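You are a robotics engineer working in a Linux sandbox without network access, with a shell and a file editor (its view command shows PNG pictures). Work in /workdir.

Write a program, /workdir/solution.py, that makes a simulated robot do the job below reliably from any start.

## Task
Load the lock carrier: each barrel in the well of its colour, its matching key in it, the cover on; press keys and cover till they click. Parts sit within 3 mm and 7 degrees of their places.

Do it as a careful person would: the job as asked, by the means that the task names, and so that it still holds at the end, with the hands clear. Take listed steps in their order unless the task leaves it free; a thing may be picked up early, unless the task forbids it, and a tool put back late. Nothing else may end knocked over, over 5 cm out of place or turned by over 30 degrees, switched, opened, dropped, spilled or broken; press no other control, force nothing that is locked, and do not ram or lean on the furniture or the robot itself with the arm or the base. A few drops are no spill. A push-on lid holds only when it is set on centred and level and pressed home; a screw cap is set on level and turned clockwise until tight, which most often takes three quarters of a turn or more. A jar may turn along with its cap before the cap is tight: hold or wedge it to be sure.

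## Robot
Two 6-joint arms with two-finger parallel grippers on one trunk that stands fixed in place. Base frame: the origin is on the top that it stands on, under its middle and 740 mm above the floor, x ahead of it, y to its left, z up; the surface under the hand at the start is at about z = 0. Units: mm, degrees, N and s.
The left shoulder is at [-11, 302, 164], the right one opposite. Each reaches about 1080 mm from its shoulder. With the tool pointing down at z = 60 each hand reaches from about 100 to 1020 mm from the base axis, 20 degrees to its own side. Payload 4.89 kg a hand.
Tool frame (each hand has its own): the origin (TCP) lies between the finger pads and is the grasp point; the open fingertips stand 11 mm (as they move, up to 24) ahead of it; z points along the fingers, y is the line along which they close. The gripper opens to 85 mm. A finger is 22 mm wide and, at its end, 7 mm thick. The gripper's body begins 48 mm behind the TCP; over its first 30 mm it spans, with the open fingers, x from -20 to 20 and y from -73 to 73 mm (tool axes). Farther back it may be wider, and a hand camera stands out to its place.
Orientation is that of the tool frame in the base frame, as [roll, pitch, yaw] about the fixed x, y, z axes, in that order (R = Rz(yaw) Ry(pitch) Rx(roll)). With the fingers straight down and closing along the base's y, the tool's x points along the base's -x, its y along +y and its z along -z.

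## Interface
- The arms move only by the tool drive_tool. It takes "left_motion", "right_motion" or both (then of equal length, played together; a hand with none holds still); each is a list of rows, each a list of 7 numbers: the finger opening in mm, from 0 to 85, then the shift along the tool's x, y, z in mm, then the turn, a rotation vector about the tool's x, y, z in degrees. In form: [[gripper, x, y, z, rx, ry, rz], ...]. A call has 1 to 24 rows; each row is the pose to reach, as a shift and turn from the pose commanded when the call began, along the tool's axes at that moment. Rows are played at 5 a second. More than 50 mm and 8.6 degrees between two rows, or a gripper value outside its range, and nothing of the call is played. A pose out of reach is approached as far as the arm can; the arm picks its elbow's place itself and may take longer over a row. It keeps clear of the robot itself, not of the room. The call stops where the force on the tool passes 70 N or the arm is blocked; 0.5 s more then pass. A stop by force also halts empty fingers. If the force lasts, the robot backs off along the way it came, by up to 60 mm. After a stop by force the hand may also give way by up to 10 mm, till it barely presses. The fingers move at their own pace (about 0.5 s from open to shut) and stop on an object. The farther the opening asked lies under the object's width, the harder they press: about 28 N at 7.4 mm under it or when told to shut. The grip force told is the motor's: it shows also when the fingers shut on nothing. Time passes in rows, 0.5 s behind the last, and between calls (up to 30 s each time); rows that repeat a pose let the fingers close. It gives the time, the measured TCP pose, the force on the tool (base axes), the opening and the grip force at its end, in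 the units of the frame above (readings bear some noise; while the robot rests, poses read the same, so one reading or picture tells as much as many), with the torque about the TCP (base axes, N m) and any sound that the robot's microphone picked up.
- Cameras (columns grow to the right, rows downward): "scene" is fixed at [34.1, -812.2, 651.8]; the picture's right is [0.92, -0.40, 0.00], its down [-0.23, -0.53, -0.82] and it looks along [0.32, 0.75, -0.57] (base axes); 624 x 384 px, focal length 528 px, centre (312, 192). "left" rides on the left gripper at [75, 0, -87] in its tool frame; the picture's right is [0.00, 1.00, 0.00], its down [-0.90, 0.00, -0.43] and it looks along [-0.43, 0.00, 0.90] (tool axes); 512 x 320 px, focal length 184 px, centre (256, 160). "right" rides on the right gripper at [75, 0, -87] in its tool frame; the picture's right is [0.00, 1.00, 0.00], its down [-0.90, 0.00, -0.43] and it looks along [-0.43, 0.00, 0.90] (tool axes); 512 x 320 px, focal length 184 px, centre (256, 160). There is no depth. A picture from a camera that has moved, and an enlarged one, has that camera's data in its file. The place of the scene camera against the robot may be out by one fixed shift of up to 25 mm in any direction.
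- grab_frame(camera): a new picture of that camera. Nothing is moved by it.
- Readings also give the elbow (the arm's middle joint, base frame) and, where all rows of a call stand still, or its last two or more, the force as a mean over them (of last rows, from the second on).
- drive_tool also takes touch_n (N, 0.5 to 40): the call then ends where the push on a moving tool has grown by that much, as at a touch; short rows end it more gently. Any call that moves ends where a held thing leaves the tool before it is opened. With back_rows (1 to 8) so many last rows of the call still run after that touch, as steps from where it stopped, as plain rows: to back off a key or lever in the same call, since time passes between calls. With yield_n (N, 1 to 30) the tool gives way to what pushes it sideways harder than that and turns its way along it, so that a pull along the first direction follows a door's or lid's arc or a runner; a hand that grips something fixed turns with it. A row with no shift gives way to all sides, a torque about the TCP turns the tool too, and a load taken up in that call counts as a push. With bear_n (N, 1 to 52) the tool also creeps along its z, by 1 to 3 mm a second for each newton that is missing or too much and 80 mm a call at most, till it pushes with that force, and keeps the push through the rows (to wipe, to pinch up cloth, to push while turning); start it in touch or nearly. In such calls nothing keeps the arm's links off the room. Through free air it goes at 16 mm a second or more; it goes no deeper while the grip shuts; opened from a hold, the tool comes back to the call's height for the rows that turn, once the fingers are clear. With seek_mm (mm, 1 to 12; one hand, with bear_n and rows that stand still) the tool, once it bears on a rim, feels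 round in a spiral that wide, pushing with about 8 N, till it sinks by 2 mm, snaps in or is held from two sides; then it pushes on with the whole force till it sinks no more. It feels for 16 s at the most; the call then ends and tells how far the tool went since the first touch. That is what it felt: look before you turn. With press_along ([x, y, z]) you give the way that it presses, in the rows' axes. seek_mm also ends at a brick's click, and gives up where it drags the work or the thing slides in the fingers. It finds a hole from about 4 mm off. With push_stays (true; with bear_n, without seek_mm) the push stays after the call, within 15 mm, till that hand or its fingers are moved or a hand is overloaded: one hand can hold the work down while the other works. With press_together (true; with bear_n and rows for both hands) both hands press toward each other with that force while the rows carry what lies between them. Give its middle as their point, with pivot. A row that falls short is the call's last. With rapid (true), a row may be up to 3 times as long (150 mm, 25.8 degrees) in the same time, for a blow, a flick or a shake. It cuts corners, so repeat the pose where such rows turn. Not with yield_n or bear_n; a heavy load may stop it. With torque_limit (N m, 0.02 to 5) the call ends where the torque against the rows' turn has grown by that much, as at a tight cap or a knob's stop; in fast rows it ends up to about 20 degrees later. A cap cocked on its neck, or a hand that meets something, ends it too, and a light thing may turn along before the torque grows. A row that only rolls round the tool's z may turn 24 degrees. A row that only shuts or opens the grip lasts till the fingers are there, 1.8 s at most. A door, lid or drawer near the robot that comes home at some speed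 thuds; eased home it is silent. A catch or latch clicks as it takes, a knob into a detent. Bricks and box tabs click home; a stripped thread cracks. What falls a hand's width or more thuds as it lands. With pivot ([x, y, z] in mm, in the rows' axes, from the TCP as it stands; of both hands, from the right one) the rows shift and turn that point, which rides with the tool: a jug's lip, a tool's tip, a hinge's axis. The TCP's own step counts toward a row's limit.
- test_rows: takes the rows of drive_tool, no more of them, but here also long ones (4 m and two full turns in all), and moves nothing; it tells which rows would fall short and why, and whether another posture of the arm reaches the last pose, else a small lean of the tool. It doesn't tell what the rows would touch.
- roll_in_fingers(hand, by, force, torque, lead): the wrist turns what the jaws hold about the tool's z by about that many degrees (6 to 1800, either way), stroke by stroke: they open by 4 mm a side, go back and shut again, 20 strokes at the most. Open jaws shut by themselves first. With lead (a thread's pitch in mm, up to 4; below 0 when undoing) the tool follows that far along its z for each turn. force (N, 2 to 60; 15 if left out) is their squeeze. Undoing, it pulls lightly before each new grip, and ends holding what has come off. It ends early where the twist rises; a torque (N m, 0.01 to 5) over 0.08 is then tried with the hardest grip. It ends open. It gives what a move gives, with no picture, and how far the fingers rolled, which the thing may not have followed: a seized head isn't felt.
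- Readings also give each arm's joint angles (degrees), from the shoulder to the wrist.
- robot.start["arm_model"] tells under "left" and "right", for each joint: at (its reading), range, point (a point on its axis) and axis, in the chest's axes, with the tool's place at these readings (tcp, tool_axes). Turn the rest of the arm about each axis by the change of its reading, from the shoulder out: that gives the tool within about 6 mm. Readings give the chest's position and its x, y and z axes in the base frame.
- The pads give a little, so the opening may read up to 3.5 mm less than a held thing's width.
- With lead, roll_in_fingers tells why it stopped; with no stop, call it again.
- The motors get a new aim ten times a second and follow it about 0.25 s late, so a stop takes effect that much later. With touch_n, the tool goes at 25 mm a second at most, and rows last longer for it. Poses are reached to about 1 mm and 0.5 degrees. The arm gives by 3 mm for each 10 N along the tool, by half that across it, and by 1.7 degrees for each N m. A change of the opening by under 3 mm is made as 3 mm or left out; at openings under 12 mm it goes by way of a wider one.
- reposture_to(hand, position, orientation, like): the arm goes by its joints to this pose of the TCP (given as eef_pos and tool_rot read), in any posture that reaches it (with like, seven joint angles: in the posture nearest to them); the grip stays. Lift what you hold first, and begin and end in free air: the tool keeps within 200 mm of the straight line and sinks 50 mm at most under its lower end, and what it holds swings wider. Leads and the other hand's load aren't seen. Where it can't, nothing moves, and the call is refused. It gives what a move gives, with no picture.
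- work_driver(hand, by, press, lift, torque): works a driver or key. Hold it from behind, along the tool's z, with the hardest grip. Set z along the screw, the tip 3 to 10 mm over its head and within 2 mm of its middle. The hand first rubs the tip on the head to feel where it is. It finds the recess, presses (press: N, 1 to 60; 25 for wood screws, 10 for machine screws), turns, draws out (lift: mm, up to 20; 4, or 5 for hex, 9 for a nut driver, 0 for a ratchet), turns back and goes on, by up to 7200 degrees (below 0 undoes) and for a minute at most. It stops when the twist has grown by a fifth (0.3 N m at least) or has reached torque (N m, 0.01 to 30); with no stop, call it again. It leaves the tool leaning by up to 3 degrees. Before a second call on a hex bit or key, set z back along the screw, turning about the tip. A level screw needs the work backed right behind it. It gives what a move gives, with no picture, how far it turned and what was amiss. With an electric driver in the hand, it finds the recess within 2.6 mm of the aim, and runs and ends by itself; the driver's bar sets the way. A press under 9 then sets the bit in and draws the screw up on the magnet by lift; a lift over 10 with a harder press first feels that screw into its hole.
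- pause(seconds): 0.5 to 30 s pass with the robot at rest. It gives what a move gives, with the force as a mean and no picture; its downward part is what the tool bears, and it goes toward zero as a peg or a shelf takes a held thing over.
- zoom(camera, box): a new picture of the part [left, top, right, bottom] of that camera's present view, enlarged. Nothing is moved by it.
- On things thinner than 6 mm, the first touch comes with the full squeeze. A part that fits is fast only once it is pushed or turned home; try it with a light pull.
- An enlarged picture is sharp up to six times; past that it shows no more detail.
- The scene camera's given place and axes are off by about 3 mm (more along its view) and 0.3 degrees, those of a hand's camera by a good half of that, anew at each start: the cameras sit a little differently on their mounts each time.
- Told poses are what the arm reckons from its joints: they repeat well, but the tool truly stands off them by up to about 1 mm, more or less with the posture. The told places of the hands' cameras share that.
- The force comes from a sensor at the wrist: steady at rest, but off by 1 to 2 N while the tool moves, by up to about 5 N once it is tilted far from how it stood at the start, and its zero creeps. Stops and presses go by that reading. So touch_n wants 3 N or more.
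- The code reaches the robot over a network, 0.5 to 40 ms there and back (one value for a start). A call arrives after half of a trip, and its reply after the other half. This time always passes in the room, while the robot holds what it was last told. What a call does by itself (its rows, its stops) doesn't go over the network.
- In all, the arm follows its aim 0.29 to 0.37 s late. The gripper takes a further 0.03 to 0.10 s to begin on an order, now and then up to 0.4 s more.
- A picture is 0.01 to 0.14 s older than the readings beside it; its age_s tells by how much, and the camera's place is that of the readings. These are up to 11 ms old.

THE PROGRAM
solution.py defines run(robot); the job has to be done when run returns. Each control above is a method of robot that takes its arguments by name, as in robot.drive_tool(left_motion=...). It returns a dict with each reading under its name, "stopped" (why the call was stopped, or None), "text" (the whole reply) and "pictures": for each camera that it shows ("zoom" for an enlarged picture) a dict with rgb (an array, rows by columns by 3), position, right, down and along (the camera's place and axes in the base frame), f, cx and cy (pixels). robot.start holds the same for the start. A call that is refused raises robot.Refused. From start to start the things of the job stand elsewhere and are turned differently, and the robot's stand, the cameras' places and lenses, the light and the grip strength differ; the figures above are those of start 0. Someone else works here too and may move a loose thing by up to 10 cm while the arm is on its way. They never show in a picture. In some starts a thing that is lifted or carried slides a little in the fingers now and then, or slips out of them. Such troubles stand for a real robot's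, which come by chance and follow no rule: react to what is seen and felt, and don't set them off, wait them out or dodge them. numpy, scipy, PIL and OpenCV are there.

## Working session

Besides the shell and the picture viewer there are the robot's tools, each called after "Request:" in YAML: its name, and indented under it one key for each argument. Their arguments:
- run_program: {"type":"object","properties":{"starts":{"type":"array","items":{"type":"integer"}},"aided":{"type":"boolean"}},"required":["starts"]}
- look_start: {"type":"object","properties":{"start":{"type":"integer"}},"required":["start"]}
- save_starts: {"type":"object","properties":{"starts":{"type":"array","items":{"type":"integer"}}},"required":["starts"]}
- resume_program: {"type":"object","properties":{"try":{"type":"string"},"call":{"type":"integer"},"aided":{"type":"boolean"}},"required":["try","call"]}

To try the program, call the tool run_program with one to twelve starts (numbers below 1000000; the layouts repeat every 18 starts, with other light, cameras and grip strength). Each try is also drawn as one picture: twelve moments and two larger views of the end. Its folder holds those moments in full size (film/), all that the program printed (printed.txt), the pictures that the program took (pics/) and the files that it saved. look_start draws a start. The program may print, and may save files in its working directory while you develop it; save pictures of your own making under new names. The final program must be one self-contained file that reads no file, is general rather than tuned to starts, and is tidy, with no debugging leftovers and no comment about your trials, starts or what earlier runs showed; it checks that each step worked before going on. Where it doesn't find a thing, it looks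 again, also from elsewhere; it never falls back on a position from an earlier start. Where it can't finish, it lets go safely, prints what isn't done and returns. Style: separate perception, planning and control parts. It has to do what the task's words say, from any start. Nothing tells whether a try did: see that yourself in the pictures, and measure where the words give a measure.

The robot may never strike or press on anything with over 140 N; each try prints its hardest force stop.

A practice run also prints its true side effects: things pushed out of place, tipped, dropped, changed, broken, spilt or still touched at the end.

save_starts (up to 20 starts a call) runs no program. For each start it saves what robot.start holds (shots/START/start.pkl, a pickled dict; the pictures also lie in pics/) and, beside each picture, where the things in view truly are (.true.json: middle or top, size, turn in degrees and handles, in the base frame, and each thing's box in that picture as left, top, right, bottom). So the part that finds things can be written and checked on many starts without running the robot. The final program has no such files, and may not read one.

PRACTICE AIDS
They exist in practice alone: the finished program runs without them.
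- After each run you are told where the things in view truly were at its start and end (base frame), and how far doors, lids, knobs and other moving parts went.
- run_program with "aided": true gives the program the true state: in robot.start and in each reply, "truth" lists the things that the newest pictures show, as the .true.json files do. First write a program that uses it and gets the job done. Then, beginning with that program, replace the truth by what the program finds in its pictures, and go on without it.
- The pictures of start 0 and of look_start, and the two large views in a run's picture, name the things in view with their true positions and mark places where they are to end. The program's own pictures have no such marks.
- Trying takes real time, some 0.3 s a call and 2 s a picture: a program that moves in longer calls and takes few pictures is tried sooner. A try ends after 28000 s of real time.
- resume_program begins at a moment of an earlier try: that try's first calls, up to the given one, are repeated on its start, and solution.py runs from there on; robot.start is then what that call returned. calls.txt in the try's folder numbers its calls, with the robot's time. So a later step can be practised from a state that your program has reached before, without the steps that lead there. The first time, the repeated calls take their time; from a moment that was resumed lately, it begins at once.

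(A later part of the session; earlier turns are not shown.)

```bash
cd /workdir; cat src/e_arm.py src/f_plan.py src/g_hand.py
```

```text
# ======================================================================================
# Planning: the arms
# ======================================================================================

UPPER_ARM, FOREARM, WRIST_LINK, WRIST_OFFSET, TOOL_LENGTH = 425.0, 392.2, 100.0, 134.0, 242.0
HAND_RODS = [((0, 0, -200), (0, 0, -110), 40), ((0, -40, -60), (0, 40, -60), 35),
             ((0, -25, 5), (0, 25, 5), 22), ((50, 0, -115), (81, 0, -99), 20)]
TRUNK = [(np.array([0, 0, 0.0]), np.array([0, 0, 110.0]), 42), (np.array([-15, 0, 120.0]), np.array([-190, 0, 760.0]), 14)]
BENCH = box((690, 1500), (-1500, 1500), (0, 600))
ROBOT_MARGIN = 22.0
CRUISING_HEIGHTS = (92, 125, 170, 230, 290)
OUTWARD = np.array([0, 0.6, -1.0, -0.4, 0, 0])
DOWN = spin(Y, 180)


class Linkage:
    """The kinematics of an arm with its elbow up. All methods take and give stacks.

    The six angles (radians) are the heading of the arm, the shoulder, the elbow, the wrist's bend
    in the arm's plane, its bend out of that plane and its roll.
    """

    def __init__(self, model, chest):
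        self.base = np.add(model["point"][0], chest)
        self.inward = -np.sign(self.base[1])
        heading_range, shoulder, _, elbow, bend, _, roll = model["range"]
        limits = np.array([heading_range, shoulder, elbow, bend, (-72, 72), roll]) + (3, -3)
        self.low, self.high = np.radians(limits).T

    @staticmethod
    def _plane(angle):
        ahead = np.stack([np.cos(angle), np.sin(angle), np.zeros_like(angle)], -1)
        return ahead, np.cross(Z, ahead)

    def angles(self, tools):
        """The angles that reach tool poses, and whether they are within the joints' ranges."""
        forward = tools[:, :3, 2]
        wrist = tools[:, :3, 3] - TOOL_LENGTH * forward - self.base
        aside = self.inward * WRIST_OFFSET / np.maximum(np.hypot(wrist[:, 0], wrist[:, 1]), WRIST_OFFSET)
        turn = np.arctan2(wrist[:, 1], wrist[:, 0]) - np.arcsin(aside)
        ahead, across = self._plane(turn)
        link = unit(np.cross(forward, across))
        out, up = dot(wrist - WRIST_LINK * link, ahead), (wrist - WRIST_LINK * link)[:, 2]
        cosine = (out ** 2 + up ** 2 - UPPER_ARM ** 2 - FOREARM ** 2) / (2 * UPPER_ARM * FOREARM)
        elbow = np.arccos(np.clip(cosine, -1, 1))
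        shoulder = np.arctan2(out, up) - np.arctan2(FOREARM * np.sin(elbow), UPPER_ARM + FOREARM * np.cos(elbow))
        bend = shoulder + elbow + np.arctan2(link[:, 2], dot(link, ahead))
        roll = np.arctan2(dot(np.cross(-link, tools[:, :3, 0]), forward), dot(-link, tools[:, :3, 0]))
        angles = np.stack([turn, shoulder, elbow, bend, np.arcsin(np.clip(dot(forward, across), -1, 1)), roll], -1)
        within = ((angles > self.low) & (angles < self.high)).all(-1)
        return angles, within & (cosine < 0.96) & (np.abs(aside) < 0.9)

    def _chain(self, angles):
        turn, shoulder, elbow, bend, swing, roll = angles.T[..., None]
        ahead, across = self._plane(turn[:, 0])
        at_elbow = self.base + UPPER_ARM * (np.sin(shoulder) * ahead + np.cos(shoulder) * Z)
        at_wrist = at_elbow + FOREARM * (np.sin(shoulder + elbow) * ahead + np.cos(shoulder + elbow) * Z)
        link = np.cos(bend - shoulder - elbow) * ahead + np.sin(bend - shoulder - elbow) * Z
        forward = np.cos(swing) * np.cross(across, link) + np.sin(swing) * across
        sideways = -np.cos(roll) * link - np.sin(roll) * np.cross(forward, link)
        return at_elbow, at_wrist, self.inward * WRIST_OFFSET * across, link, forward, sideways

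    def tools(self, angles):
        _, at_wrist, aside, link, forward, sideways = self._chain(angles)
        tools = np.tile(np.eye(4), (len(angles), 1, 1))
        tools[:, :3, 0], tools[:, :3, 1], tools[:, :3, 2] = sideways, np.cross(forward, sideways), forward
        tools[:, :3, 3] = at_wrist + aside + WRIST_LINK * link + TOOL_LENGTH * forward
        return tools

    def rods(self, angles):
        """Rods (from, to, radius) for the foot, the shoulder, the upper arm, the forearm, the wrist and the hand."""
        at_elbow, at_wrist, aside, link, forward, _ = self._chain(angles)
        base, centre = np.broadcast_to(self.base, aside.shape), at_wrist + aside + WRIST_LINK * link
        tools = self.tools(angles)
        return [(base * (1, 1, 0), base, 70), (base, base + 1.1 * aside, 66), (base + aside, at_elbow + aside, 54),
                (at_elbow, at_wrist, 44), (at_wrist, at_wrist + aside, 46), (at_wrist + aside - 25 * link, centre, 44),
                (centre - 25 * forward, centre + 60 * forward, 44),
                *[(*carry(tools, ends).transpose(1, 0, 2), radius) for *ends, radius in HAND_RODS]]


def rod_gap(points, rod):
    """The least distance from each stack of points to a rod."""
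    start, end, radius = rod
    along, relative = (end - start)[..., None, :], points - start[..., None, :]
    share = np.clip(dot(relative, along) / dot(along, along), 0, 1)
    return np.linalg.norm(relative - share[..., None] * along, axis=-1).min(-1) - radius


@functools.lru_cache(None)
def hand_skin(opening):
    fingers = finger_solids(opening)
    return np.r_[skin(fingers[:4], 5.0), skin(fingers[4:] + HAND_BODY, 13.0)]


class Room:
    """The space that an arm has: between the things, the trunk and the other arm."""

    def __init__(self, linkage, solids, other_arm):
        self.linkage, self.solids, self.rods = linkage, solids + [BENCH], TRUNK + other_arm

    def with_solids(self, solids):
        return Room(self.linkage, self.solids[:-1] + solids, self.rods[len(TRUNK):])

    def _gaps(self, points, solids, far):
        low, high = points.min(1), points.max(1)
        gaps = np.full((len(points), len(solids)), far)
        for k, solid in enumerate(solids):
            near = ((low < solid.high + far) & (high > solid.low - far)).all(1)
            if near.any():
                gaps[near, k] = np.minimum(solid.distance(points[near]).min(1), far)
        return gaps

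    def gaps(self, poses, points, far=20.0):
        """For each pose: how near the points that ride on it come to each solid, up to so far."""
        return self._gaps(carry(poses, points), self.solids, far)

    def reaches(self, tools, load=None):
        """Which tool poses the arm reaches while it, and the load's points, stay clear of the robot."""
        angles, clear = self.linkage.angles(tools)
        rods = self.linkage.rods(angles[clear])
        good = np.ones(clear.sum(), bool)
        for k, (start, end, radius) in enumerate(rods[2:], 2):
            points = start[:, None] + np.linspace(0, 1, 12 if k < 4 else 4)[:, None] * (end - start)[:, None]
            for rod in self.rods + (rods[:3] if k > 3 else []):
                good &= rod_gap(points, rod) > radius + ROBOT_MARGIN
            if 2 < k < 7:
                good &= self._gaps(points, self.solids, radius + 21.0).min(1) > radius + 20
                good &= points[..., 2].min(1) > radius + 20
        if load is not None:
            for rod in self.rods + rods[:4]:
                good &= rod_gap(carry(tools[clear], load[::6]), rod) > ROBOT_MARGIN
        clear[clear] = good
        return clear

    def passes(self, tools, points, margin):
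        """Which tool poses keep the points off the solids and the table."""
        return (self.gaps(tools, points).min(1) > margin) & (carry(tools, points)[..., 2].min(1) > margin)

    def route(self, start, goal, opening, load=None):
        """Tool poses that lead up from start, across and down to goal, or None."""
        points = hand_skin(round(opening)) if load is None else np.r_[hand_skin(round(opening)), load]
        for height in CRUISING_HEIGHTS:
            first, last = (hoisted(pose, points, height) for pose in (start, goal))
            ends, reached = self.linkage.angles(np.array([first, last]))
            if not reached[1]:
                continue
            for bulge in (0.0, 0.3, 0.6):
                share = np.linspace(0, 1, int(np.abs(ends[1] - ends[0]).max() / 0.04) + 3)[1:, None]
                angles = ends[0] + share * (ends[1] - ends[0]) + bulge * np.sin(np.pi * share) * OUTWARD
                across = self.linkage.tools(angles)
                lowest = np.minimum(*(self.gaps(pose[None], points).min() for pose in (first, last)))
                if self.passes(across, points, min(15.0, lowest - 1)).all() and self.reaches(across[1:], load).all():
                    return [first, *across, goal]
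        return None


def hoisted(tool, points, height):
    """The tool raised, if need be, till none of its points is below a height."""
    return raised(tool, max(0.0, height - carry(tool, points)[:, 2].min()))


# ======================================================================================
# Planning: viewpoints
# ======================================================================================

def viewpoints(room, hand, point, distance, slant):
    """Tool poses whose camera sees a point from a distance, the nearest at hand first.

    The slant is the angle between the line of sight and the tool's z axis.
    """
    camera = hand.eye.mount[:3, 3] + distance * carry(spin(Y, -slant), Z)
    tools = np.array([frame(point) @ spin(Z, yaw) @ DOWN @ spin(Y, pitch) @ frame(-camera)
                      for yaw in range(0, 360, 15) for pitch in (10, 25, -5)])
    tools = tools[room.reaches(tools)]
    tools = tools[room.passes(tools, hand_skin(85), 18.0)]
    angles = room.linkage.angles(np.r_[tools, [hand.tool]])[0]
    return tools[np.argsort(np.abs(angles[:-1] - angles[-1]).max(1) + np.abs(170 - lean(tools)) / 15)]


# ======================================================================================
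# Control: the hands
# ======================================================================================

class Trouble(Exception):
    """A step did not work out."""


class Hand:
    """An arm with its gripper and its camera."""

    def __init__(self, robot, side):
        self.robot, self.side = robot, side
        self.linkage = Linkage(robot.start["arm_model"][side], robot.start["chest position"])
        self.clicks = 0
        self._read(robot.start)
        self.aim, self.opening = self.tool, 85.0
        self.eye = Eye(robot.start["pictures"][side], self.tool)
        self.rest = shift(490, -430 * self.linkage.inward, 330) @ DOWN

    def _read(self, reply):
        turn = Rotation.from_euler("xyz", reply[f"{self.side}_tool_rot"], degrees=True)
        self.tool = frame(reply[f"{self.side}_eef_pos"], turn.as_matrix())
        self.width = reply[f"{self.side}_gripper_width"]
        self.force = np.array(reply[f"{self.side}_force"])
        self.clicks += any(word in str(reply.get("heard")) for word in ("snap", "click"))

    def _rows(self, poses):
        """Poses as rows, their rotation vectors running on without a jump."""
        rows, turn = [], np.zeros(3)
        for pose in poses:
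            step = offset(self.aim, pose)
            turn = min(step[3:], step[3:] - 360 * unit(step[3:]), key=lambda option: np.linalg.norm(option - turn))
            rows.append([float(self.opening), *step[:3].tolist(), *turn.tolist()])
        return {f"{self.side}_motion": rows}

    def _drive(self, poses, **options):
        """One call. Gives why it was stopped, or None."""
        try:
            reply = self.robot.drive_tool(**self._rows(poses), **options)
        except self.robot.Refused as refusal:
            raise Trouble(f"the {self.side} arm refused a move: {refusal}") from refusal
        self._read(reply)
        lag = offset(poses[-1], self.tool)
        followed = not reply["stopped"] and np.abs(lag).max() < 1.5
        self.aim = poses[-1] @ nudge(0.4 * lag) if followed else self.tool
        return reply["stopped"]

    def can_follow(self, poses):
        """Whether the robot itself finds a way within reach."""
        picked = np.unique(np.linspace(0, len(poses) - 1, 24).round().astype(int))
        try:
            return "fall short" not in self.robot.test_rows(**self._rows([poses[k] for k in picked]))["text"]
        except self.robot.Refused:
            return True

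    def follow(self, waypoints, pace=1.0):
        """Move through free air."""
        fine = [self.aim]
        for waypoint in waypoints:
            fine += between(fine[-1], waypoint, 8 * pace, 1.3 * pace)
        poses = [self.aim]
        for pose, following in zip(fine[1:], fine[2:]):
            distance, angle = apart(poses[-1], following)
            if distance > 44 * pace or angle > 7 * pace:
                poses.append(pose)
        poses = poses[1:] + [fine[-1]] * 2
        while poses:
            count = next((k for k, pose in enumerate(poses[:22]) if apart(self.aim, pose)[1] > 105), min(len(poses), 22))
            stopped = self._drive(poses[:count])
            if stopped:
                raise Trouble(f"the {self.side} arm {stopped}")
            if np.max(np.array(apart(self.tool, poses[count - 1])) - (12, 5)) > 0:
                raise Trouble(f"the {self.side} arm fell short")
            poses = poses[count:]

    def feel(self, goal, force):
        """Move straight and slowly. Gives whether something was touched on the way."""
        poses = between(self.aim, goal, 4.0, 2.0)
        for first in range(0, len(poses), 24):
            if self._drive(poses[first:first + 24], touch_n=force):
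                return True
        return False

    def press(self, force, **options):
        """Push straight down with a force."""
        downward = self.aim[:3, :3].T @ -Z
        self._drive([self.aim] * 6, bear_n=force, press_along=downward.tolist(), **options)

    def grip(self, opening):
        self.opening = opening
        self._drive([self.aim] * 3)

    def overview(self):
        """The camera's whole picture."""
        return self.robot.grab_frame(camera=self.side)["pictures"][self.side]

    def view(self, point, span):
        """A picture enlarged about a point, so that its height covers about so many mm there."""
        local = carry(inverse(self.tool @ self.eye.mount), point)
        local[2] = max(local[2], 30.0)
        size = np.clip(round(span * self.eye.focal / local[2] / 5), 11, 64) * np.array([8, 5])
        corner = np.clip(np.round((PICTURE_SIZE - size) / 2 + self.eye.focal * local[:2] / local[2]), 0, PICTURE_SIZE - size)
        picture = self.robot.zoom(camera=self.side, box=[int(edge) for edge in (*corner, *(corner + size))])
        return View(self.eye, picture["pictures"]["zoom"], self.width)
```

```bash
cd /workdir; cat dev/off.py dev/t4.py dev/x8.py dev/p1.py dev/tools.py; cat survey.txt | head -60
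```

```text
import sys,time,json,glob,os; sys.path.insert(0,'/workdir/dev')
exec(''.join(open(f).read() for f in sorted(glob.glob('/workdir/src/[a-z]_*.py'))))
from tools import load
from PIL import Image
MOUNT=frame((75,0,-87),np.array([[0,1,0],[-.9026,0,-.4305],[-.4305,0,.9026]]).T)
def mkeye(p):
    e=Eye(p,camera_pose(p)@inverse(MOUNT)); e.balance(p); return e
def draw(view,items,s=1):
    im=(np.clip(view.light,0,1)**(1/2.2)*255).astype('u1'); im=cv2.resize(im,None,fx=s,fy=s,interpolation=cv2.INTER_CUBIC)
    for shape,pose in items:
        if pose is None: continue
        sh=shape.visible_edges(carry(inverse(pose),view.position))
        P=shape.edge_points[sh]
        if shape is COVER: P=np.r_[P,np.concatenate([np.linspace(a,b,40) for a,b,_,_ in COVER.solids[1].edges()])]
        for u,v in view.project(carry(pose,P))*s:
            if 0<=u<im.shape[1] and 0<=v<im.shape[0]: im[int(v),int(u)]=(255,0,255)
    return im
def tile(ims,cols,path):
    h,w=ims[0].shape[:2]; ims=ims+[np.zeros_like(ims[0])]*(-len(ims)%cols)
    Image.fromarray(np.vstack([np.hstack(ims[k:k+cols]) for k in range(0,len(ims),cols)])).save(path)
def desc(shape,pose):
    return 'None' if pose is None else '%s yaw %.1f lean %.1f'%(carry(pose,shape.middle).round(1).tolist(),heading(pose[:3,0]),lean(pose))
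exec(open('/workdir/dev/off.py').read())
ims=[]; ims2=[]
def err(shape,pose,t,sym=360):
    if pose is None: return 'MISS'
    d=carry(pose,shape.middle)-t['centre']
    return '%.0f,%.0f/%.0f/%.0f'%(np.hypot(*d[:2]),d[2],((heading(pose[:3,0])-t['yaw']+sym/2)%sym-sym/2) if t['tilt']==0 or shape is COVER else 0,lean(pose)-t['tilt'])
for run in sorted(glob.glob('/workdir/runs/01[23]_*'))[int(sys.argv[1]):int(sys.argv[2])]:
    J=json.load(open(run+'/truth.json')); T=J['T']; fs=[f for f in sorted(glob.glob(run+'/pics/*.png')) if '/000_' not in f]
    ps=[load(f) for f in fs]; E={}; V=[]
    for (side,tag),p in zip(J['log'],ps):
        if side not in E: E[side]=mkeye(p)
        V.append((side,tag,View(E[side],p,85)))
    get=lambda tag,side=None:[v for s,t,v in V if t==tag and side in (None,s)]
    S=Scene(); t0=time.time(); S.carrier=search_carrier(get('lock carrier')[0]); S.wells=read_wells(get('lock carrier')[0],S.carrier)
    out=['car '+err(CARRIER,S.carrier,T['lock carrier']),str(S.wells is not None)]
    for side in E:
        e,c,m=calibrate(get('calib',side),S.carrier,()); E[side].error=e; E[side].calibrated=True; out.append('%s %.2f %s'%(e.round(1).tolist(),m,err(CARRIER,c,T['lock carrier'])))
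    print(run[-2:],*out,round(time.time()-t0,1)); t0=time.time()
    W=get('wide'); bs=[search_board(w,S.carrier) for w in W[:2]]; S.board=bs[1]; ls=[search_leaflet(w) for w in W]; S.leaflet=ls[0]
    tl=T['lock carrier leaflet']; P=shift(*tl['centre'][:2],0)@spin(Z,tl['yaw']+90)@shift(-96.5,0,0)
    print('   board',[err(BOARD,b,T['barrel board'],180) for b in bs] if 'barrel board' in T else '?','leaflet',[None if l is None else offset(P,l)[[0,1,5]].round().tolist() for l in ls],round(time.time()-t0,1)); t0=time.time()
    ims2.append(draw(W[0],[(BOARD,bs[0]),(LEAFLET,ls[0]),(CARRIER,S.carrier)]))
    out=[]
    for th in S.things[::-1]:
        n={'cover':'clear carrier cover','barrel':th.colour+' lock barrel','key':th.colour+' door key'}[th.kind.name]
        if not get(n): continue
        v=get(n)[0]; pt=np.array(T[n]['centre'])
        px=[p for p in v.blobs(th.colour,35,*th.kind.patch) if np.linalg.norm(v.meet(p,35)-pt)<(70 if th.kind is COVERS else 30)]
        f=recognise(v,th,px,S); o=err(th.shape,f.pose,T[n],360 if th.kind is BARRELS or T[n]['tilt'] else 180)+' %.2f'%f.merit
        if th.kind is not COVERS:
            g=recognise(v,Thing(KEYS if th.kind is BARRELS else BARRELS,th.colour),px,S); o+='(%.2f)'%g.merit
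        seen=any(np.linalg.norm(t.meet(p,35)-pt)<(70 if th.kind is COVERS else 25) for t in get('tile') for p in t.blobs(th.colour,35,*th.kind.patch))
        out.append(th.colour[0]+th.kind.name[0]+':'+o+('' if seen else ' NOBLOB'))
        if f.merit<0.5: ims.append(draw(v,[(th.shape,f.pose)])[40:280,106:406])
    print('   ',' '.join(out),round(time.time()-t0,1))
if ims: tile(ims[:20],5,'/workdir/pics/m1_%s.png'%sys.argv[1])
tile(ims2,2,'/workdir/pics/m3_%s.png'%sys.argv[1])
import json
def run(robot):
    T = {}
    class Spy:
        def __getattr__(s, n):
            f = getattr(robot, n)
            if not callable(f) or n == 'Refused': return f
            def g(**k):
                r = f(**k); T.update({t['name']: t for t in r.get('truth', [])}); return r
            return g
    T.update({t['name']: t for t in robot.start['truth']})
    L, R = Hand(Spy(), 'left'), Hand(Spy(), 'right'); log = []
    def room(h):
        o = R if h is L else L
        leaf = [b.moved(shift(450, -110, 0)) for b in LEAFLET.blocks]
        return Room(h.linkage, leaf + [box((50, 500), (-450, 400), (0, 105))], o.linkage.rods(o.linkage.angles(o.tool[None])[0]))
    def go(h, t):
        way = room(h).route(h.tool, t, 85)
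        if way is None: print('no way', h.side, t[:3, 3].round()); return False
        if not h.can_follow(way): print('cannot', h.side, t[:3, 3].round())
        h.follow(way); return True
    def station(h, p, names):
        c = h.eye.mount[:3, 3] + 400 * carry(spin(Y, -12), Z)
        go(h, frame(p) @ DOWN @ spin(Y, 10) @ frame(-c))
        h.overview(); log.append((h.side, 'wide'))
        for dx in (-105, 105): h.view(np.add(p, (dx, 0, 0)), 280); log.append((h.side, 'tile'))
        for n in names:
            if n in T: h.view(np.array(T[n]['centre']) + (0, 0, 8 * ('key' in n)), 330 if 'cover' in n or 'carrier' in n else 110); log.append((h.side, n))
    def calib(h):
        c = np.array(T['lock carrier']['centre']); vs = viewpoints(room(h), h, c, 270, 15); done = []
        for t in vs:
            if all(abs(heading(carry(spin(Z, -heading(d[:3, 0])), t[:3, 0]))) > 55 for d in done) and len(done) < 3 and go(h, t):
                done.append(t); h.view(c, 240); log.append((h.side, 'calib'))
    go(R, R.rest)
    station(L, (300, -40, 0), ['lock carrier'])
    station(L, (300, 170, 0), [c + ' lock barrel' for c in COLOURS] + ['clear carrier cover'])
    calib(L); go(L, L.rest)
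    station(R, (300, -280, 0), [c + ' door key' for c in COLOURS])
    calib(R)
    json.dump(dict(T=T, log=log), open('truth.json', 'w'))
exec(open('/workdir/dev/off.py').read())
import pickle
class Fake: start=pickle.load(open('shots/0/start.pkl','rb'))
L,R=Hand(Fake,'left'),Hand(Fake,'right')
print(L.tool.round(2),R.rest.round(2))
room=Room(R.linkage,[],L.linkage.rods(L.linkage.angles(L.tool[None])[0]))
print(R.linkage.angles(np.array([R.tool,R.rest])))
print(room.reaches(np.array([R.tool,R.rest])),room.passes(np.array([R.tool,R.rest]),hand_skin(85),15))
rods=R.linkage.rods(R.linkage.angles(R.tool[None])[0])
for k,(a,b,r) in enumerate(rods):
    P=a[:,None]+np.linspace(0,1,4)[:,None]*(b-a)[:,None]
    print(k,a.round(),b.round(),[int(rod_gap(P,x)[0]-r) for x in TRUNK+rods[:3]])
import json, numpy as np, cv2, glob, os
from PIL import Image
from scipy.spatial.transform import Rotation as Rot
def load(path):
    p=json.load(open(path[:-4]+'.json'))
    for k in ('position','right','down','along'): p[k]=np.array(p[k],float)
    p['rgb']=np.array(Image.open(path).convert('RGB')); return p
def loadn(run,n): return load(glob.glob(f'/workdir/runs/{run:03d}_*/pics/{n:03d}_*.png')[0])
def project(pic,P):
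    d=np.asarray(P,float)-pic['position']; z=d@pic['along']
    return np.stack([pic['cx']+pic['f']*(d@pic['right'])/z,pic['cy']+pic['f']*(d@pic['down'])/z],-1)
def unproject(pic,uv,n,d):
    uv=np.asarray(uv,float)
    r=(uv[...,:1]-pic['cx'])/pic['f']*pic['right']+(uv[...,1:]-pic['cy'])/pic['f']*pic['down']+pic['along']
    n=np.array(n,float)
    t=(d-pic['position']@n)/(r@n)
    return pic['position']+r*t[...,None]
def Rz(a): return Rot.from_euler('z',a,degrees=True).as_matrix()
def rect(pic,o,ex,ey,xr,yr,s=8):
    xs=np.arange(xr[0],xr[1],1/s); ys=np.arange(yr[0],yr[1],1/s)
    X,Y=np.meshgrid(xs,ys)
    uv=project(pic,np.array(o)+X[...,None]*np.array(ex)+Y[...,None]*np.array(ey))-0.5
    return cv2.remap(pic['rgb'],uv[...,0].astype('f4'),uv[...,1].astype('f4'),cv2.INTER_CUBIC),xs,ys
def edges(prof,xs,thr=2.0):
    from scipy.ndimage import gaussian_filter1d as g
    d=np.linalg.norm(g(prof.astype(float),1.5,axis=0,order=1),axis=-1)
    out=[]
    for i in range(1,len(d)-1):
        if d[i]>d[i-1] and d[i]>=d[i+1] and d[i]>thr:
            o=0.5*(d[i-1]-d[i+1])/(d[i-1]-2*d[i]+d[i+1])
            out.append(round(float(xs[i]+o*(xs[1]-xs[0])),2))
    return out
== 0 L [474.5, 16.6, 291.2] R [494.5, -464.9, 297.7] cam [  34.1 -812.2  651.8] [ 0.3244  0.753  -0.5725] 527.5 (384, 624, 3) [] 183.5 (320, 512, 3) [0.0, 0.1, 163.8]
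   sh [60.0, 420.0, 0.0] [60.0, -420.0, 0.0]
    lock carrier [277.0, -73.0, 17.0] [250.0, 90.0, 34.0] 134.0 0 [0.0, 34.0] 
    red lock barrel [220.0, 118.0, 30.0] [17.0, 33.0, 41.0] 54.0 0 [9.0, 50.0] 
    blue lock barrel [216.0, 170.0, 30.0] [17.0, 33.0, 41.0] 55.0 0 [9.0, 50.0] 
    green lock barrel [350.0, 87.0, 30.0] [17.0, 33.0, 41.0] -159.0 0 [9.0, 50.0] 
    yellow lock barrel [255.0, 223.0, 30.0] [17.0, 33.0, 41.0] -153.0 0 [9.0, 50.0] 
    purple lock barrel [272.0, 154.0, 30.0] [17.0, 33.0, 41.0] -153.0 0 [9.0, 50.0] 
    white lock barrel [435.0, 149.0, 30.0] [17.0, 33.0, 41.0] 45.0 0 [9.0, 50.0] 
    red door key [308.0, -250.0, 32.0] [7.0, 22.0, 44.0] -77.0 0 [10.0, 54.0] 
    blue door key [253.0, -263.0, 32.0] [7.0, 22.0, 44.0] -77.0 0 [10.0, 54.0] 
    green door key [209.0, -318.0, 32.0] [7.0, 22.0, 44.0] -77.0 0 [10.0, 54.0] 
    yellow door key [318.0, -293.0, 32.0] [7.0, 22.0, 44.0] -77.0 0 [10.0, 54.0] 
    purple door key [199.0, -275.0, 32.0] [7.0, 22.0, 44.0] -77.0 0 [10.0, 54.0] 
    white door key [263.0, -306.0, 32.0] [7.0, 22.0, 44.0] -77.0 0 [10.0, 54.0] 
    clear carrier cover [422.0, 253.0, 37.0] [234.0, 56.0, 93.0] 15.0 90 [9.0, 65.0] 
    lock carrier leaflet [606.0, -113.0, 133.0] [420.0, 193.0, 265.0] -89.0 0 [0.0, 265.0] 
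    barrel board [330.0, 173.0, 5.0] [190.0, 250.0, 9.0] -91.0 0 [0.0, 9.0] 
== 1 L [561.2, -1.6, 312.1] R [532.2, -516.4, 246.4] cam [-96.9  23.4 816.6] [ 0.3612  0.1338 -0.9229] 287.7 (384, 624, 3) ['head pan, tilt'] 183.5 (320, 512, 3) [-0.0, -0.0, 164.0]
   sh [60.0, 420.0, 0.0] [60.0, -420.0, 0.0]
    lock carrier [171.0, -115.0, 17.0] [250.0, 90.0, 34.0] 1.0 0 [0.0, 34.0] 
    red lock barrel [290.0, 44.0, 21.0] [17.0, 33.0, 41.0] 33.0 0 [0.0, 41.0] 
    blue lock barrel [138.0, 185.0, 30.0] [17.0, 33.0, 41.0] -91.0 0 [9.0, 50.0] 
    green lock barrel [193.0, 192.0, 30.0] [17.0, 33.0, 41.0] -64.0 0 [9.0, 50.0] 
    yellow lock barrel [347.0, 51.0, 21.0] [17.0, 33.0, 41.0] -63.0 0 [0.0, 41.0] 
    purple lock barrel [308.0, 159.0, 30.0] [17.0, 33.0, 41.0] -81.0 0 [9.0, 50.0] 
    white lock barrel [362.0, 147.0, 30.0] [17.0, 33.0, 41.0] 15.0 0 [9.0, 50.0] 
    red door key [275.0, -229.0, 32.0] [7.0, 22.0, 44.0] -71.0 0 [10.0, 54.0] 
    blue door key [222.0, -247.0, 32.0] [7.0, 22.0, 44.0] -71.0 0 [10.0, 54.0] 
    yellow door key [289.0, -270.0, 32.0] [7.0, 22.0, 44.0] -71.0 0 [10.0, 54.0] 
    purple door key [169.0, -265.0, 32.0] [7.0, 22.0, 44.0] -71.0 0 [10.0, 54.0] 
    white door key [236.0, -288.0, 32.0] [7.0, 22.0, 44.0] -71.0 0 [10.0, 54.0] 
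    clear carrier cover [318.0, 297.0, 37.0] [234.0, 56.0, 93.0] 27.0 90 [9.0, 65.0] 
== 2 L [559.7, -34.1, 303.6] R [486.7, -507.2, 305.0] cam [-400.8 1124.5 1018.8] [ 0.3923 -0.7596 -0.5188] 527.5 (384, 624, 3) [] 183.5 (320, 512, 3) [0.1, -0.2, 164.0]
   sh [60.0, 420.0, 0.0] [60.0, -420.0, 0.0]
    lock carrier [243.0, -145.0, 17.0] [250.0, 90.0, 34.0] 169.0 0 [0.0, 34.0] 
    red lock barrel [348.0, 160.0, 30.0] [17.0, 33.0, 41.0] 39.0 0 [9.0, 50.0] 
    blue lock barrel [227.0, 159.0, 30.0] [17.0, 33.0, 41.0] 109.0 0 [9.0, 50.0] 
    green lock barrel [371.0, -8.0, 21.0] [17.0, 33.0, 41.0] 177.0 0 [0.0, 41.0] 
    yellow lock barrel [467.0, 163.0, 16.0] [17.0, 33.0, 41.0] -83.0 90 [-1.0, 34.0] 
    purple lock barrel [221.0, 79.0, 30.0] [17.0, 33.0, 41.0] 34.0 0 [9.0, 50.0] 
    white lock barrel [435.0, 23.0, 21.0] [17.0, 33.0, 41.0] -22.0 0 [0.0, 41.0] 
    red door key [326.0, -339.0, 32.0] [7.0, 22.0, 44.0] -89.0 0 [10.0, 54.0] 
    blue door key [270.0, -340.0, 32.0] [7.0, 22.0, 44.0] -89.0 0 [10.0, 54.0] 
    yellow door key [327.0, -383.0, 32.0] [7.0, 22.0, 44.0] -89.0 0 [10.0, 54.0] 
    purple door key [214.0, -341.0, 32.0] [7.0, 22.0, 44.0] -89.0 0 [10.0, 54.0] 
    white door key [271.0, -384.0, 32.0] [7.0, 22.0, 44.0] -89.0 0 [10.0, 54.0] 
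    clear carrier cover [310.0, 227.0, 56.0] [234.0, 56.0, 93.0] 5.0 0 [9.0, 102.0] 
    lock carrier leaflet [587.0, -93.0, 133.0] [420.0, 193.0, 265.0] -95.0 0 [0.0, 265.0] 
== 3 L [474.4, -15.4, 265.1] R [475.9, -632.6, 344.1] cam [  27.3 -966.3  694.5] [ 0.3405  0.7671 -0.5437] 527.5 (384, 624, 3) [] 183.5 (320, 512, 3) [0.1, -0.0, 164.0]
   sh [60.0, 420.0, 0.0] [60.0, -420.0, 0.0]
    lock carrier [233.0, -111.0, 17.0] [250.0, 90.0, 34.0] -81.0 0 [0.0, 34.0] 
    red lock barrel [406.0, -3.0, 21.0] [17.0, 33.0, 41.0] 11.0 0 [0.0, 41.0] 
    blue lock barrel [377.0, 134.0, 30.0] [17.0, 33.0, 41.0] 109.0 0 [9.0, 50.0] 
    green lock barrel [412.0, 66.0, 30.0] [17.0, 33.0, 41.0] -56.0 0 [9.0, 50.0] 
    purple lock barrel [309.0, 115.0, 30.0] [17.0, 33.0, 41.0] 142.0 0 [9.0, 50.0] 
    white lock barrel [333.0, 3.0, 21.0] [17.0, 33.0, 41.0] -48.0 0 [0.0, 41.0] 
    red door key [339.0, -305.0, 32.0] [7.0, 22.0, 44.0] -79.0 0 [10.0, 54.0] 
    blue door key [284.0, -316.0, 32.0] [7.0, 22.0, 44.0] -79.0 0 [10.0, 54.0] 
    green door key [237.0, -370.0, 32.0] [7.0, 22.0, 44.0] -79.0 0 [10.0, 54.0] 
```

View /workdir/start0/pics/000_scene.png

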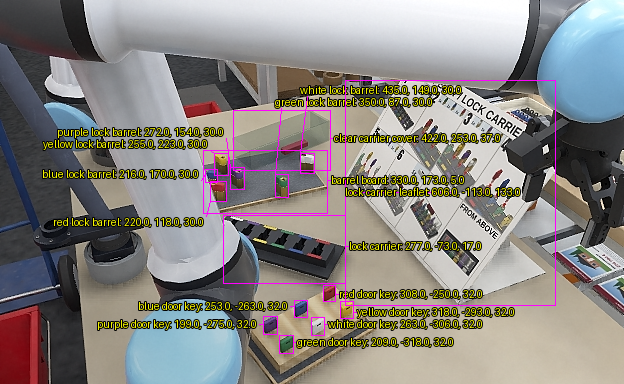

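```bash
cd /workdir; ls pics | head -80; ls runs/013_start41/ runs/013_start41/pics | head -80
```

```text
m1.png
m1_0.png
m1_4.png
m2.png
m3.png
m3_0.png
m3_4.png
scenes0.png
scenes1.png
scenes2.png
runs/013_start41/:
calls.txt
film
film.png
pics
printed.txt
solution.py
truth.json

runs/013_start41/pics:
000_left.json
000_left.png
000_right.json
000_right.png
000_scene.json
000_scene.png
005_left.json
005_left.png
006_zoom.json
006_zoom.png
007_zoom.json
007_zoom.png
008_zoom.json
008_zoom.png
012_left.json
012_left.png
013_zoom.json
013_zoom.png
014_zoom.json
014_zoom.png
015_zoom.json
015_zoom.png
016_zoom.json
016_zoom.png
017_zoom.json
017_zoom.png
018_zoom.json
018_zoom.png
019_zoom.json
019_zoom.png
020_zoom.json
020_zoom.png
021_zoom.json
021_zoom.png
024_zoom.json
024_zoom.png
028_zoom.json
028_zoom.png
033_zoom.json
033_zoom.png
039_right.json
039_right.png
040_zoom.json
040_zoom.png
041_zoom.json
041_zoom.png
042_zoom.json
042_zoom.png
043_zoom.json
043_zoom.png
044_zoom.json
044_zoom.png
045_zoom.json
045_zoom.png
046_zoom.json
046_zoom.png
047_zoom.json
047_zoom.png
050_zoom.json
050_zoom.png
054_zoom.json
054_zoom.png
057_zoom.json
057_zoom.png
```

View /workdir/pics/m3_0.png

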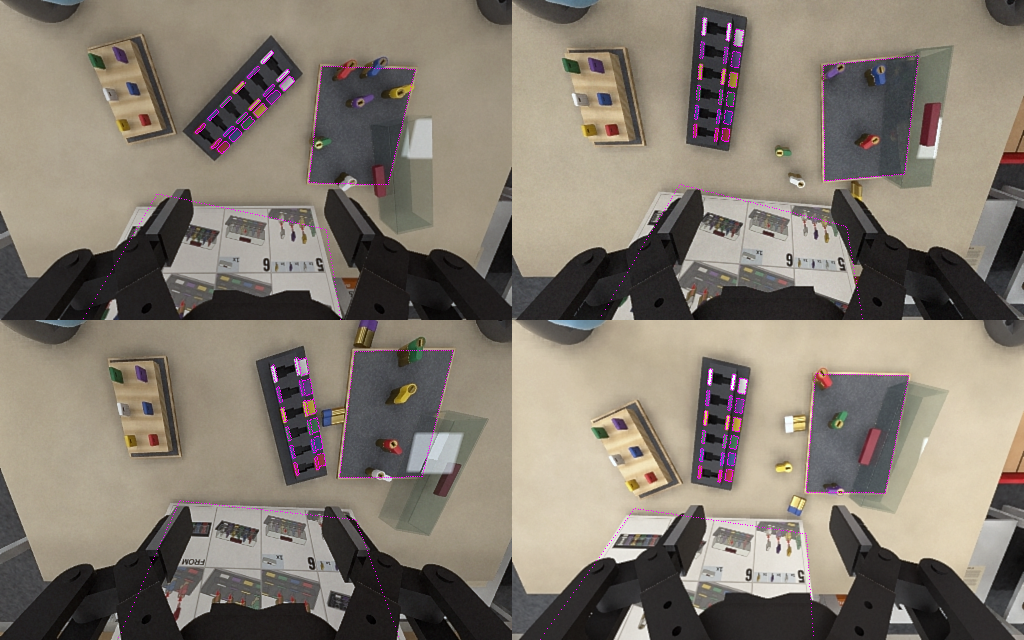

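View /workdir/pics/m1_0.png

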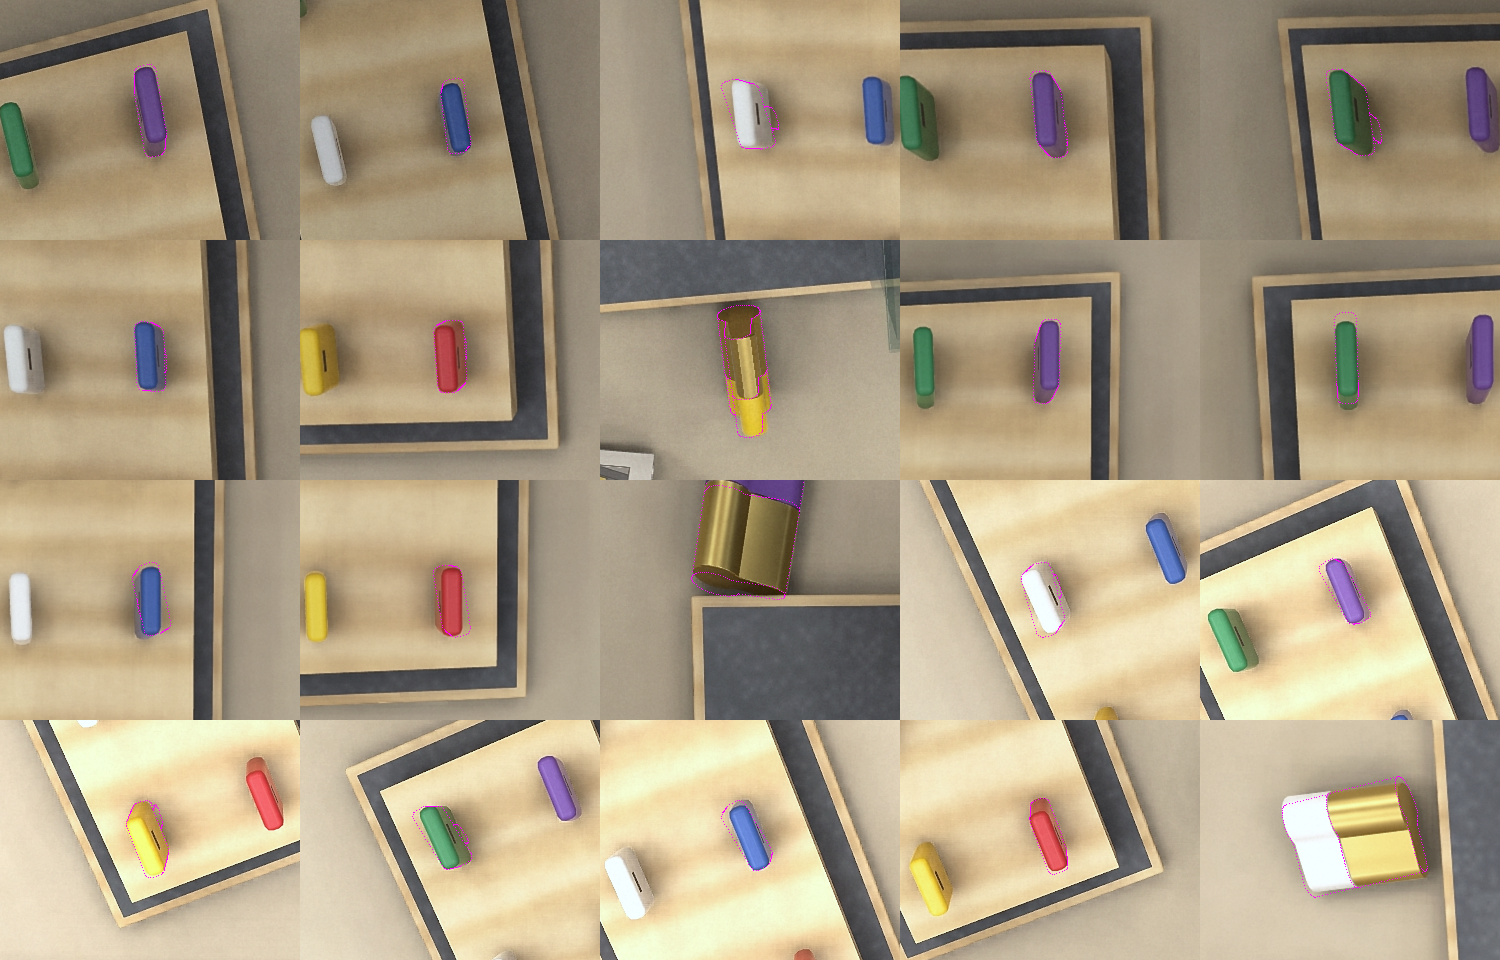

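```bash
cd /workdir; cat dev/xlib.py; cat dev/x7.py; cat runs/011_start36/printed.txt | cut -c1-260 | head -70
```

```text
import numpy as np, cv2, pickle, json
from scipy.spatial.transform import Rotation as Rot
from PIL import Image

def rpy(r): return Rot.from_euler('xyz', r, degrees=True).as_matrix()
def Rz(a): return Rot.from_euler('z', a, degrees=True).as_matrix()
def Ry(a): return Rot.from_euler('y', a, degrees=True).as_matrix()
def Rx(a): return Rot.from_euler('x', a, degrees=True).as_matrix()
DOWN = np.diag([-1., 1., -1.])
def down(yaw=0., pitch=0.): return Rz(yaw) @ DOWN @ Ry(pitch)
CAM = np.array([75., 0, -87])

class Arm:
    def __init__(s, robot, side):
        s.r = robot; s.side = side; s.last = robot.start; s.grip = 85.
        s.upd(robot.start)
    def upd(s, rep):
        s.last = rep
        s.p = np.array(rep[s.side + '_eef_pos'], float); s.R = rpy(rep[s.side + '_tool_rot'])
        s.f = np.array(rep[s.side + '_force']); s.w = rep[s.side + '_gripper_width']
        return rep
    def rows(s, p, R, grip, step=45., turn=8.):
        d = s.R.T @ (np.array(p, float) - s.p)
        rv = np.degrees(Rot.from_matrix(s.R.T @ R).as_rotvec())
        n = max(1, int(np.ceil(max(np.linalg.norm(d) / step, np.linalg.norm(rv) / turn))))
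        return [[float(grip), *(d * k / n).tolist(), *(rv * k / n).tolist()] for k in range(1, n + 1)]
    def go(s, p=None, R=None, grip=None, step=45., turn=8., hold=0, **kw):
        if p is None: p = s.p.copy()
        if R is None: R = s.R.copy()
        if grip is not None: s.grip = grip
        while True:
            rows = s.rows(p, R, s.grip, step, turn)
            rows += [rows[-1]] * hold
            rep = s.upd(s.r.drive_tool(**{s.side + '_motion': rows[:24]}, **kw))
            if rep['stopped']: print('STOP', s.side, rep['stopped'])
            if len(rows) <= 24 or rep['stopped']: return rep
    def pic(s): return s.r.grab_frame(camera=s.side)['pictures'][s.side]
    def zoom(s, box): return s.r.zoom(camera=s.side, box=[int(b) for b in box])['pictures']['zoom']
    def show(s, tag=''):
        l = s.last
        print(tag, s.side, 't', l['t'], 'p', l[s.side+'_eef_pos'], 'r', l[s.side+'_tool_rot'], 'f', l[s.side+'_force'], 'tq', l[s.side+'_ft_torque'], 'w', l[s.side+'_gripper_width'], 'gf', l[s.side+'_grasp_force'], 'q', l[s.side+'_joint angles'])

def project(pic, P):
    d = np.asarray(P, float) - pic['position']
    z = d @ pic['along']
    return np.stack([pic['cx'] + pic['f'] * (d @ pic['right']) / z, pic['cy'] + pic['f'] * (d @ pic['down']) / z], -1)

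def zoom_at(a, P, k=4.):
    c = a.p + a.R @ CAM
    pic = dict(position=c, right=a.R @ [0, 1, 0], down=a.R @ [-.9026, 0, -.4305], along=a.R @ [-.4305, 0, .9026], f=183.5, cx=256, cy=160)
    u, v = project(pic, P)
    w, h = 256 / k, 160 / k
    u = np.clip(u, w, 512 - w); v = np.clip(v, h, 320 - h)
    return a.zoom([u - w, v - h, u + w, v + h])

def truth(rep): return {t['name']: t for t in rep.get('truth', [])}
import pickle
def run(robot):
    rng = np.random.default_rng(0)
    st = robot.start
    def tool(rep, s): return frame(rep[s + '_eef_pos'], Rotation.from_euler('xyz', rep[s + '_tool_rot'], degrees=True).as_matrix())
    K = {s: Linkage(st['arm_model'][s], st['chest position']) for s in ('left', 'right')}
    for s in K:
        a, ok = K[s].angles(tool(st, s)[None]); print(np.degrees(a).round(1), ok, st[s + '_joint angles'], np.abs(K[s].tools(a)[0] - tool(st, s)).max())
    L = Arm(robot, 'left'); R = Arm(robot, 'right')
    data = []
    for s, A, O, park in (('right', R, L, [520, 330, 330]), ('left', L, R, [520, -430, 330])):
        O.go(park, down(0)); A.go([430, 150 * (1 if s == 'left' else -1), 300], down(0))
        rep = A.last; T0 = tool(rep, s); o = 'left' if s == 'right' else 'right'; TO = tool(rep, o)
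        a0 = K[s].angles(T0[None])[0][0]
        n = 0
        while n < 450:
            p = [rng.uniform(60, 330), rng.uniform(-430, 430), rng.uniform(40, 200)]
            T = frame(p) @ spin(Z, rng.uniform(-180, 180)) @ frame(rotation=DOWN) @ spin(Y, rng.choice([0, 0, 0, 25, -25, 45, -45, -70]))
            a, ok = K[s].angles(T[None])
            if not ok[0]: continue
            n += 1
            A_ = a0 + np.linspace(0, 1, 21)[1:, None] ** 0.6 * (a[0] - a0)
            Ts = K[s].tools(A_)
            rows = [[40., *offset(T0, t).tolist()] for t in Ts]
            try: r = robot.test_rows(**{s + '_motion': rows})['text']
            except robot.Refused as e: r = 'REF ' + str(e)
            data.append((s, A_, Ts, TO, r))
    pickle.dump(data, open('reach.pkl', 'wb'))
no way right [ 490. -430.  330.]
no way left [345. -40. 301.]
no way left [345. 170. 301.]
no way left [490. 430. 330.]
no way right [ 345. -279.  301.]
```

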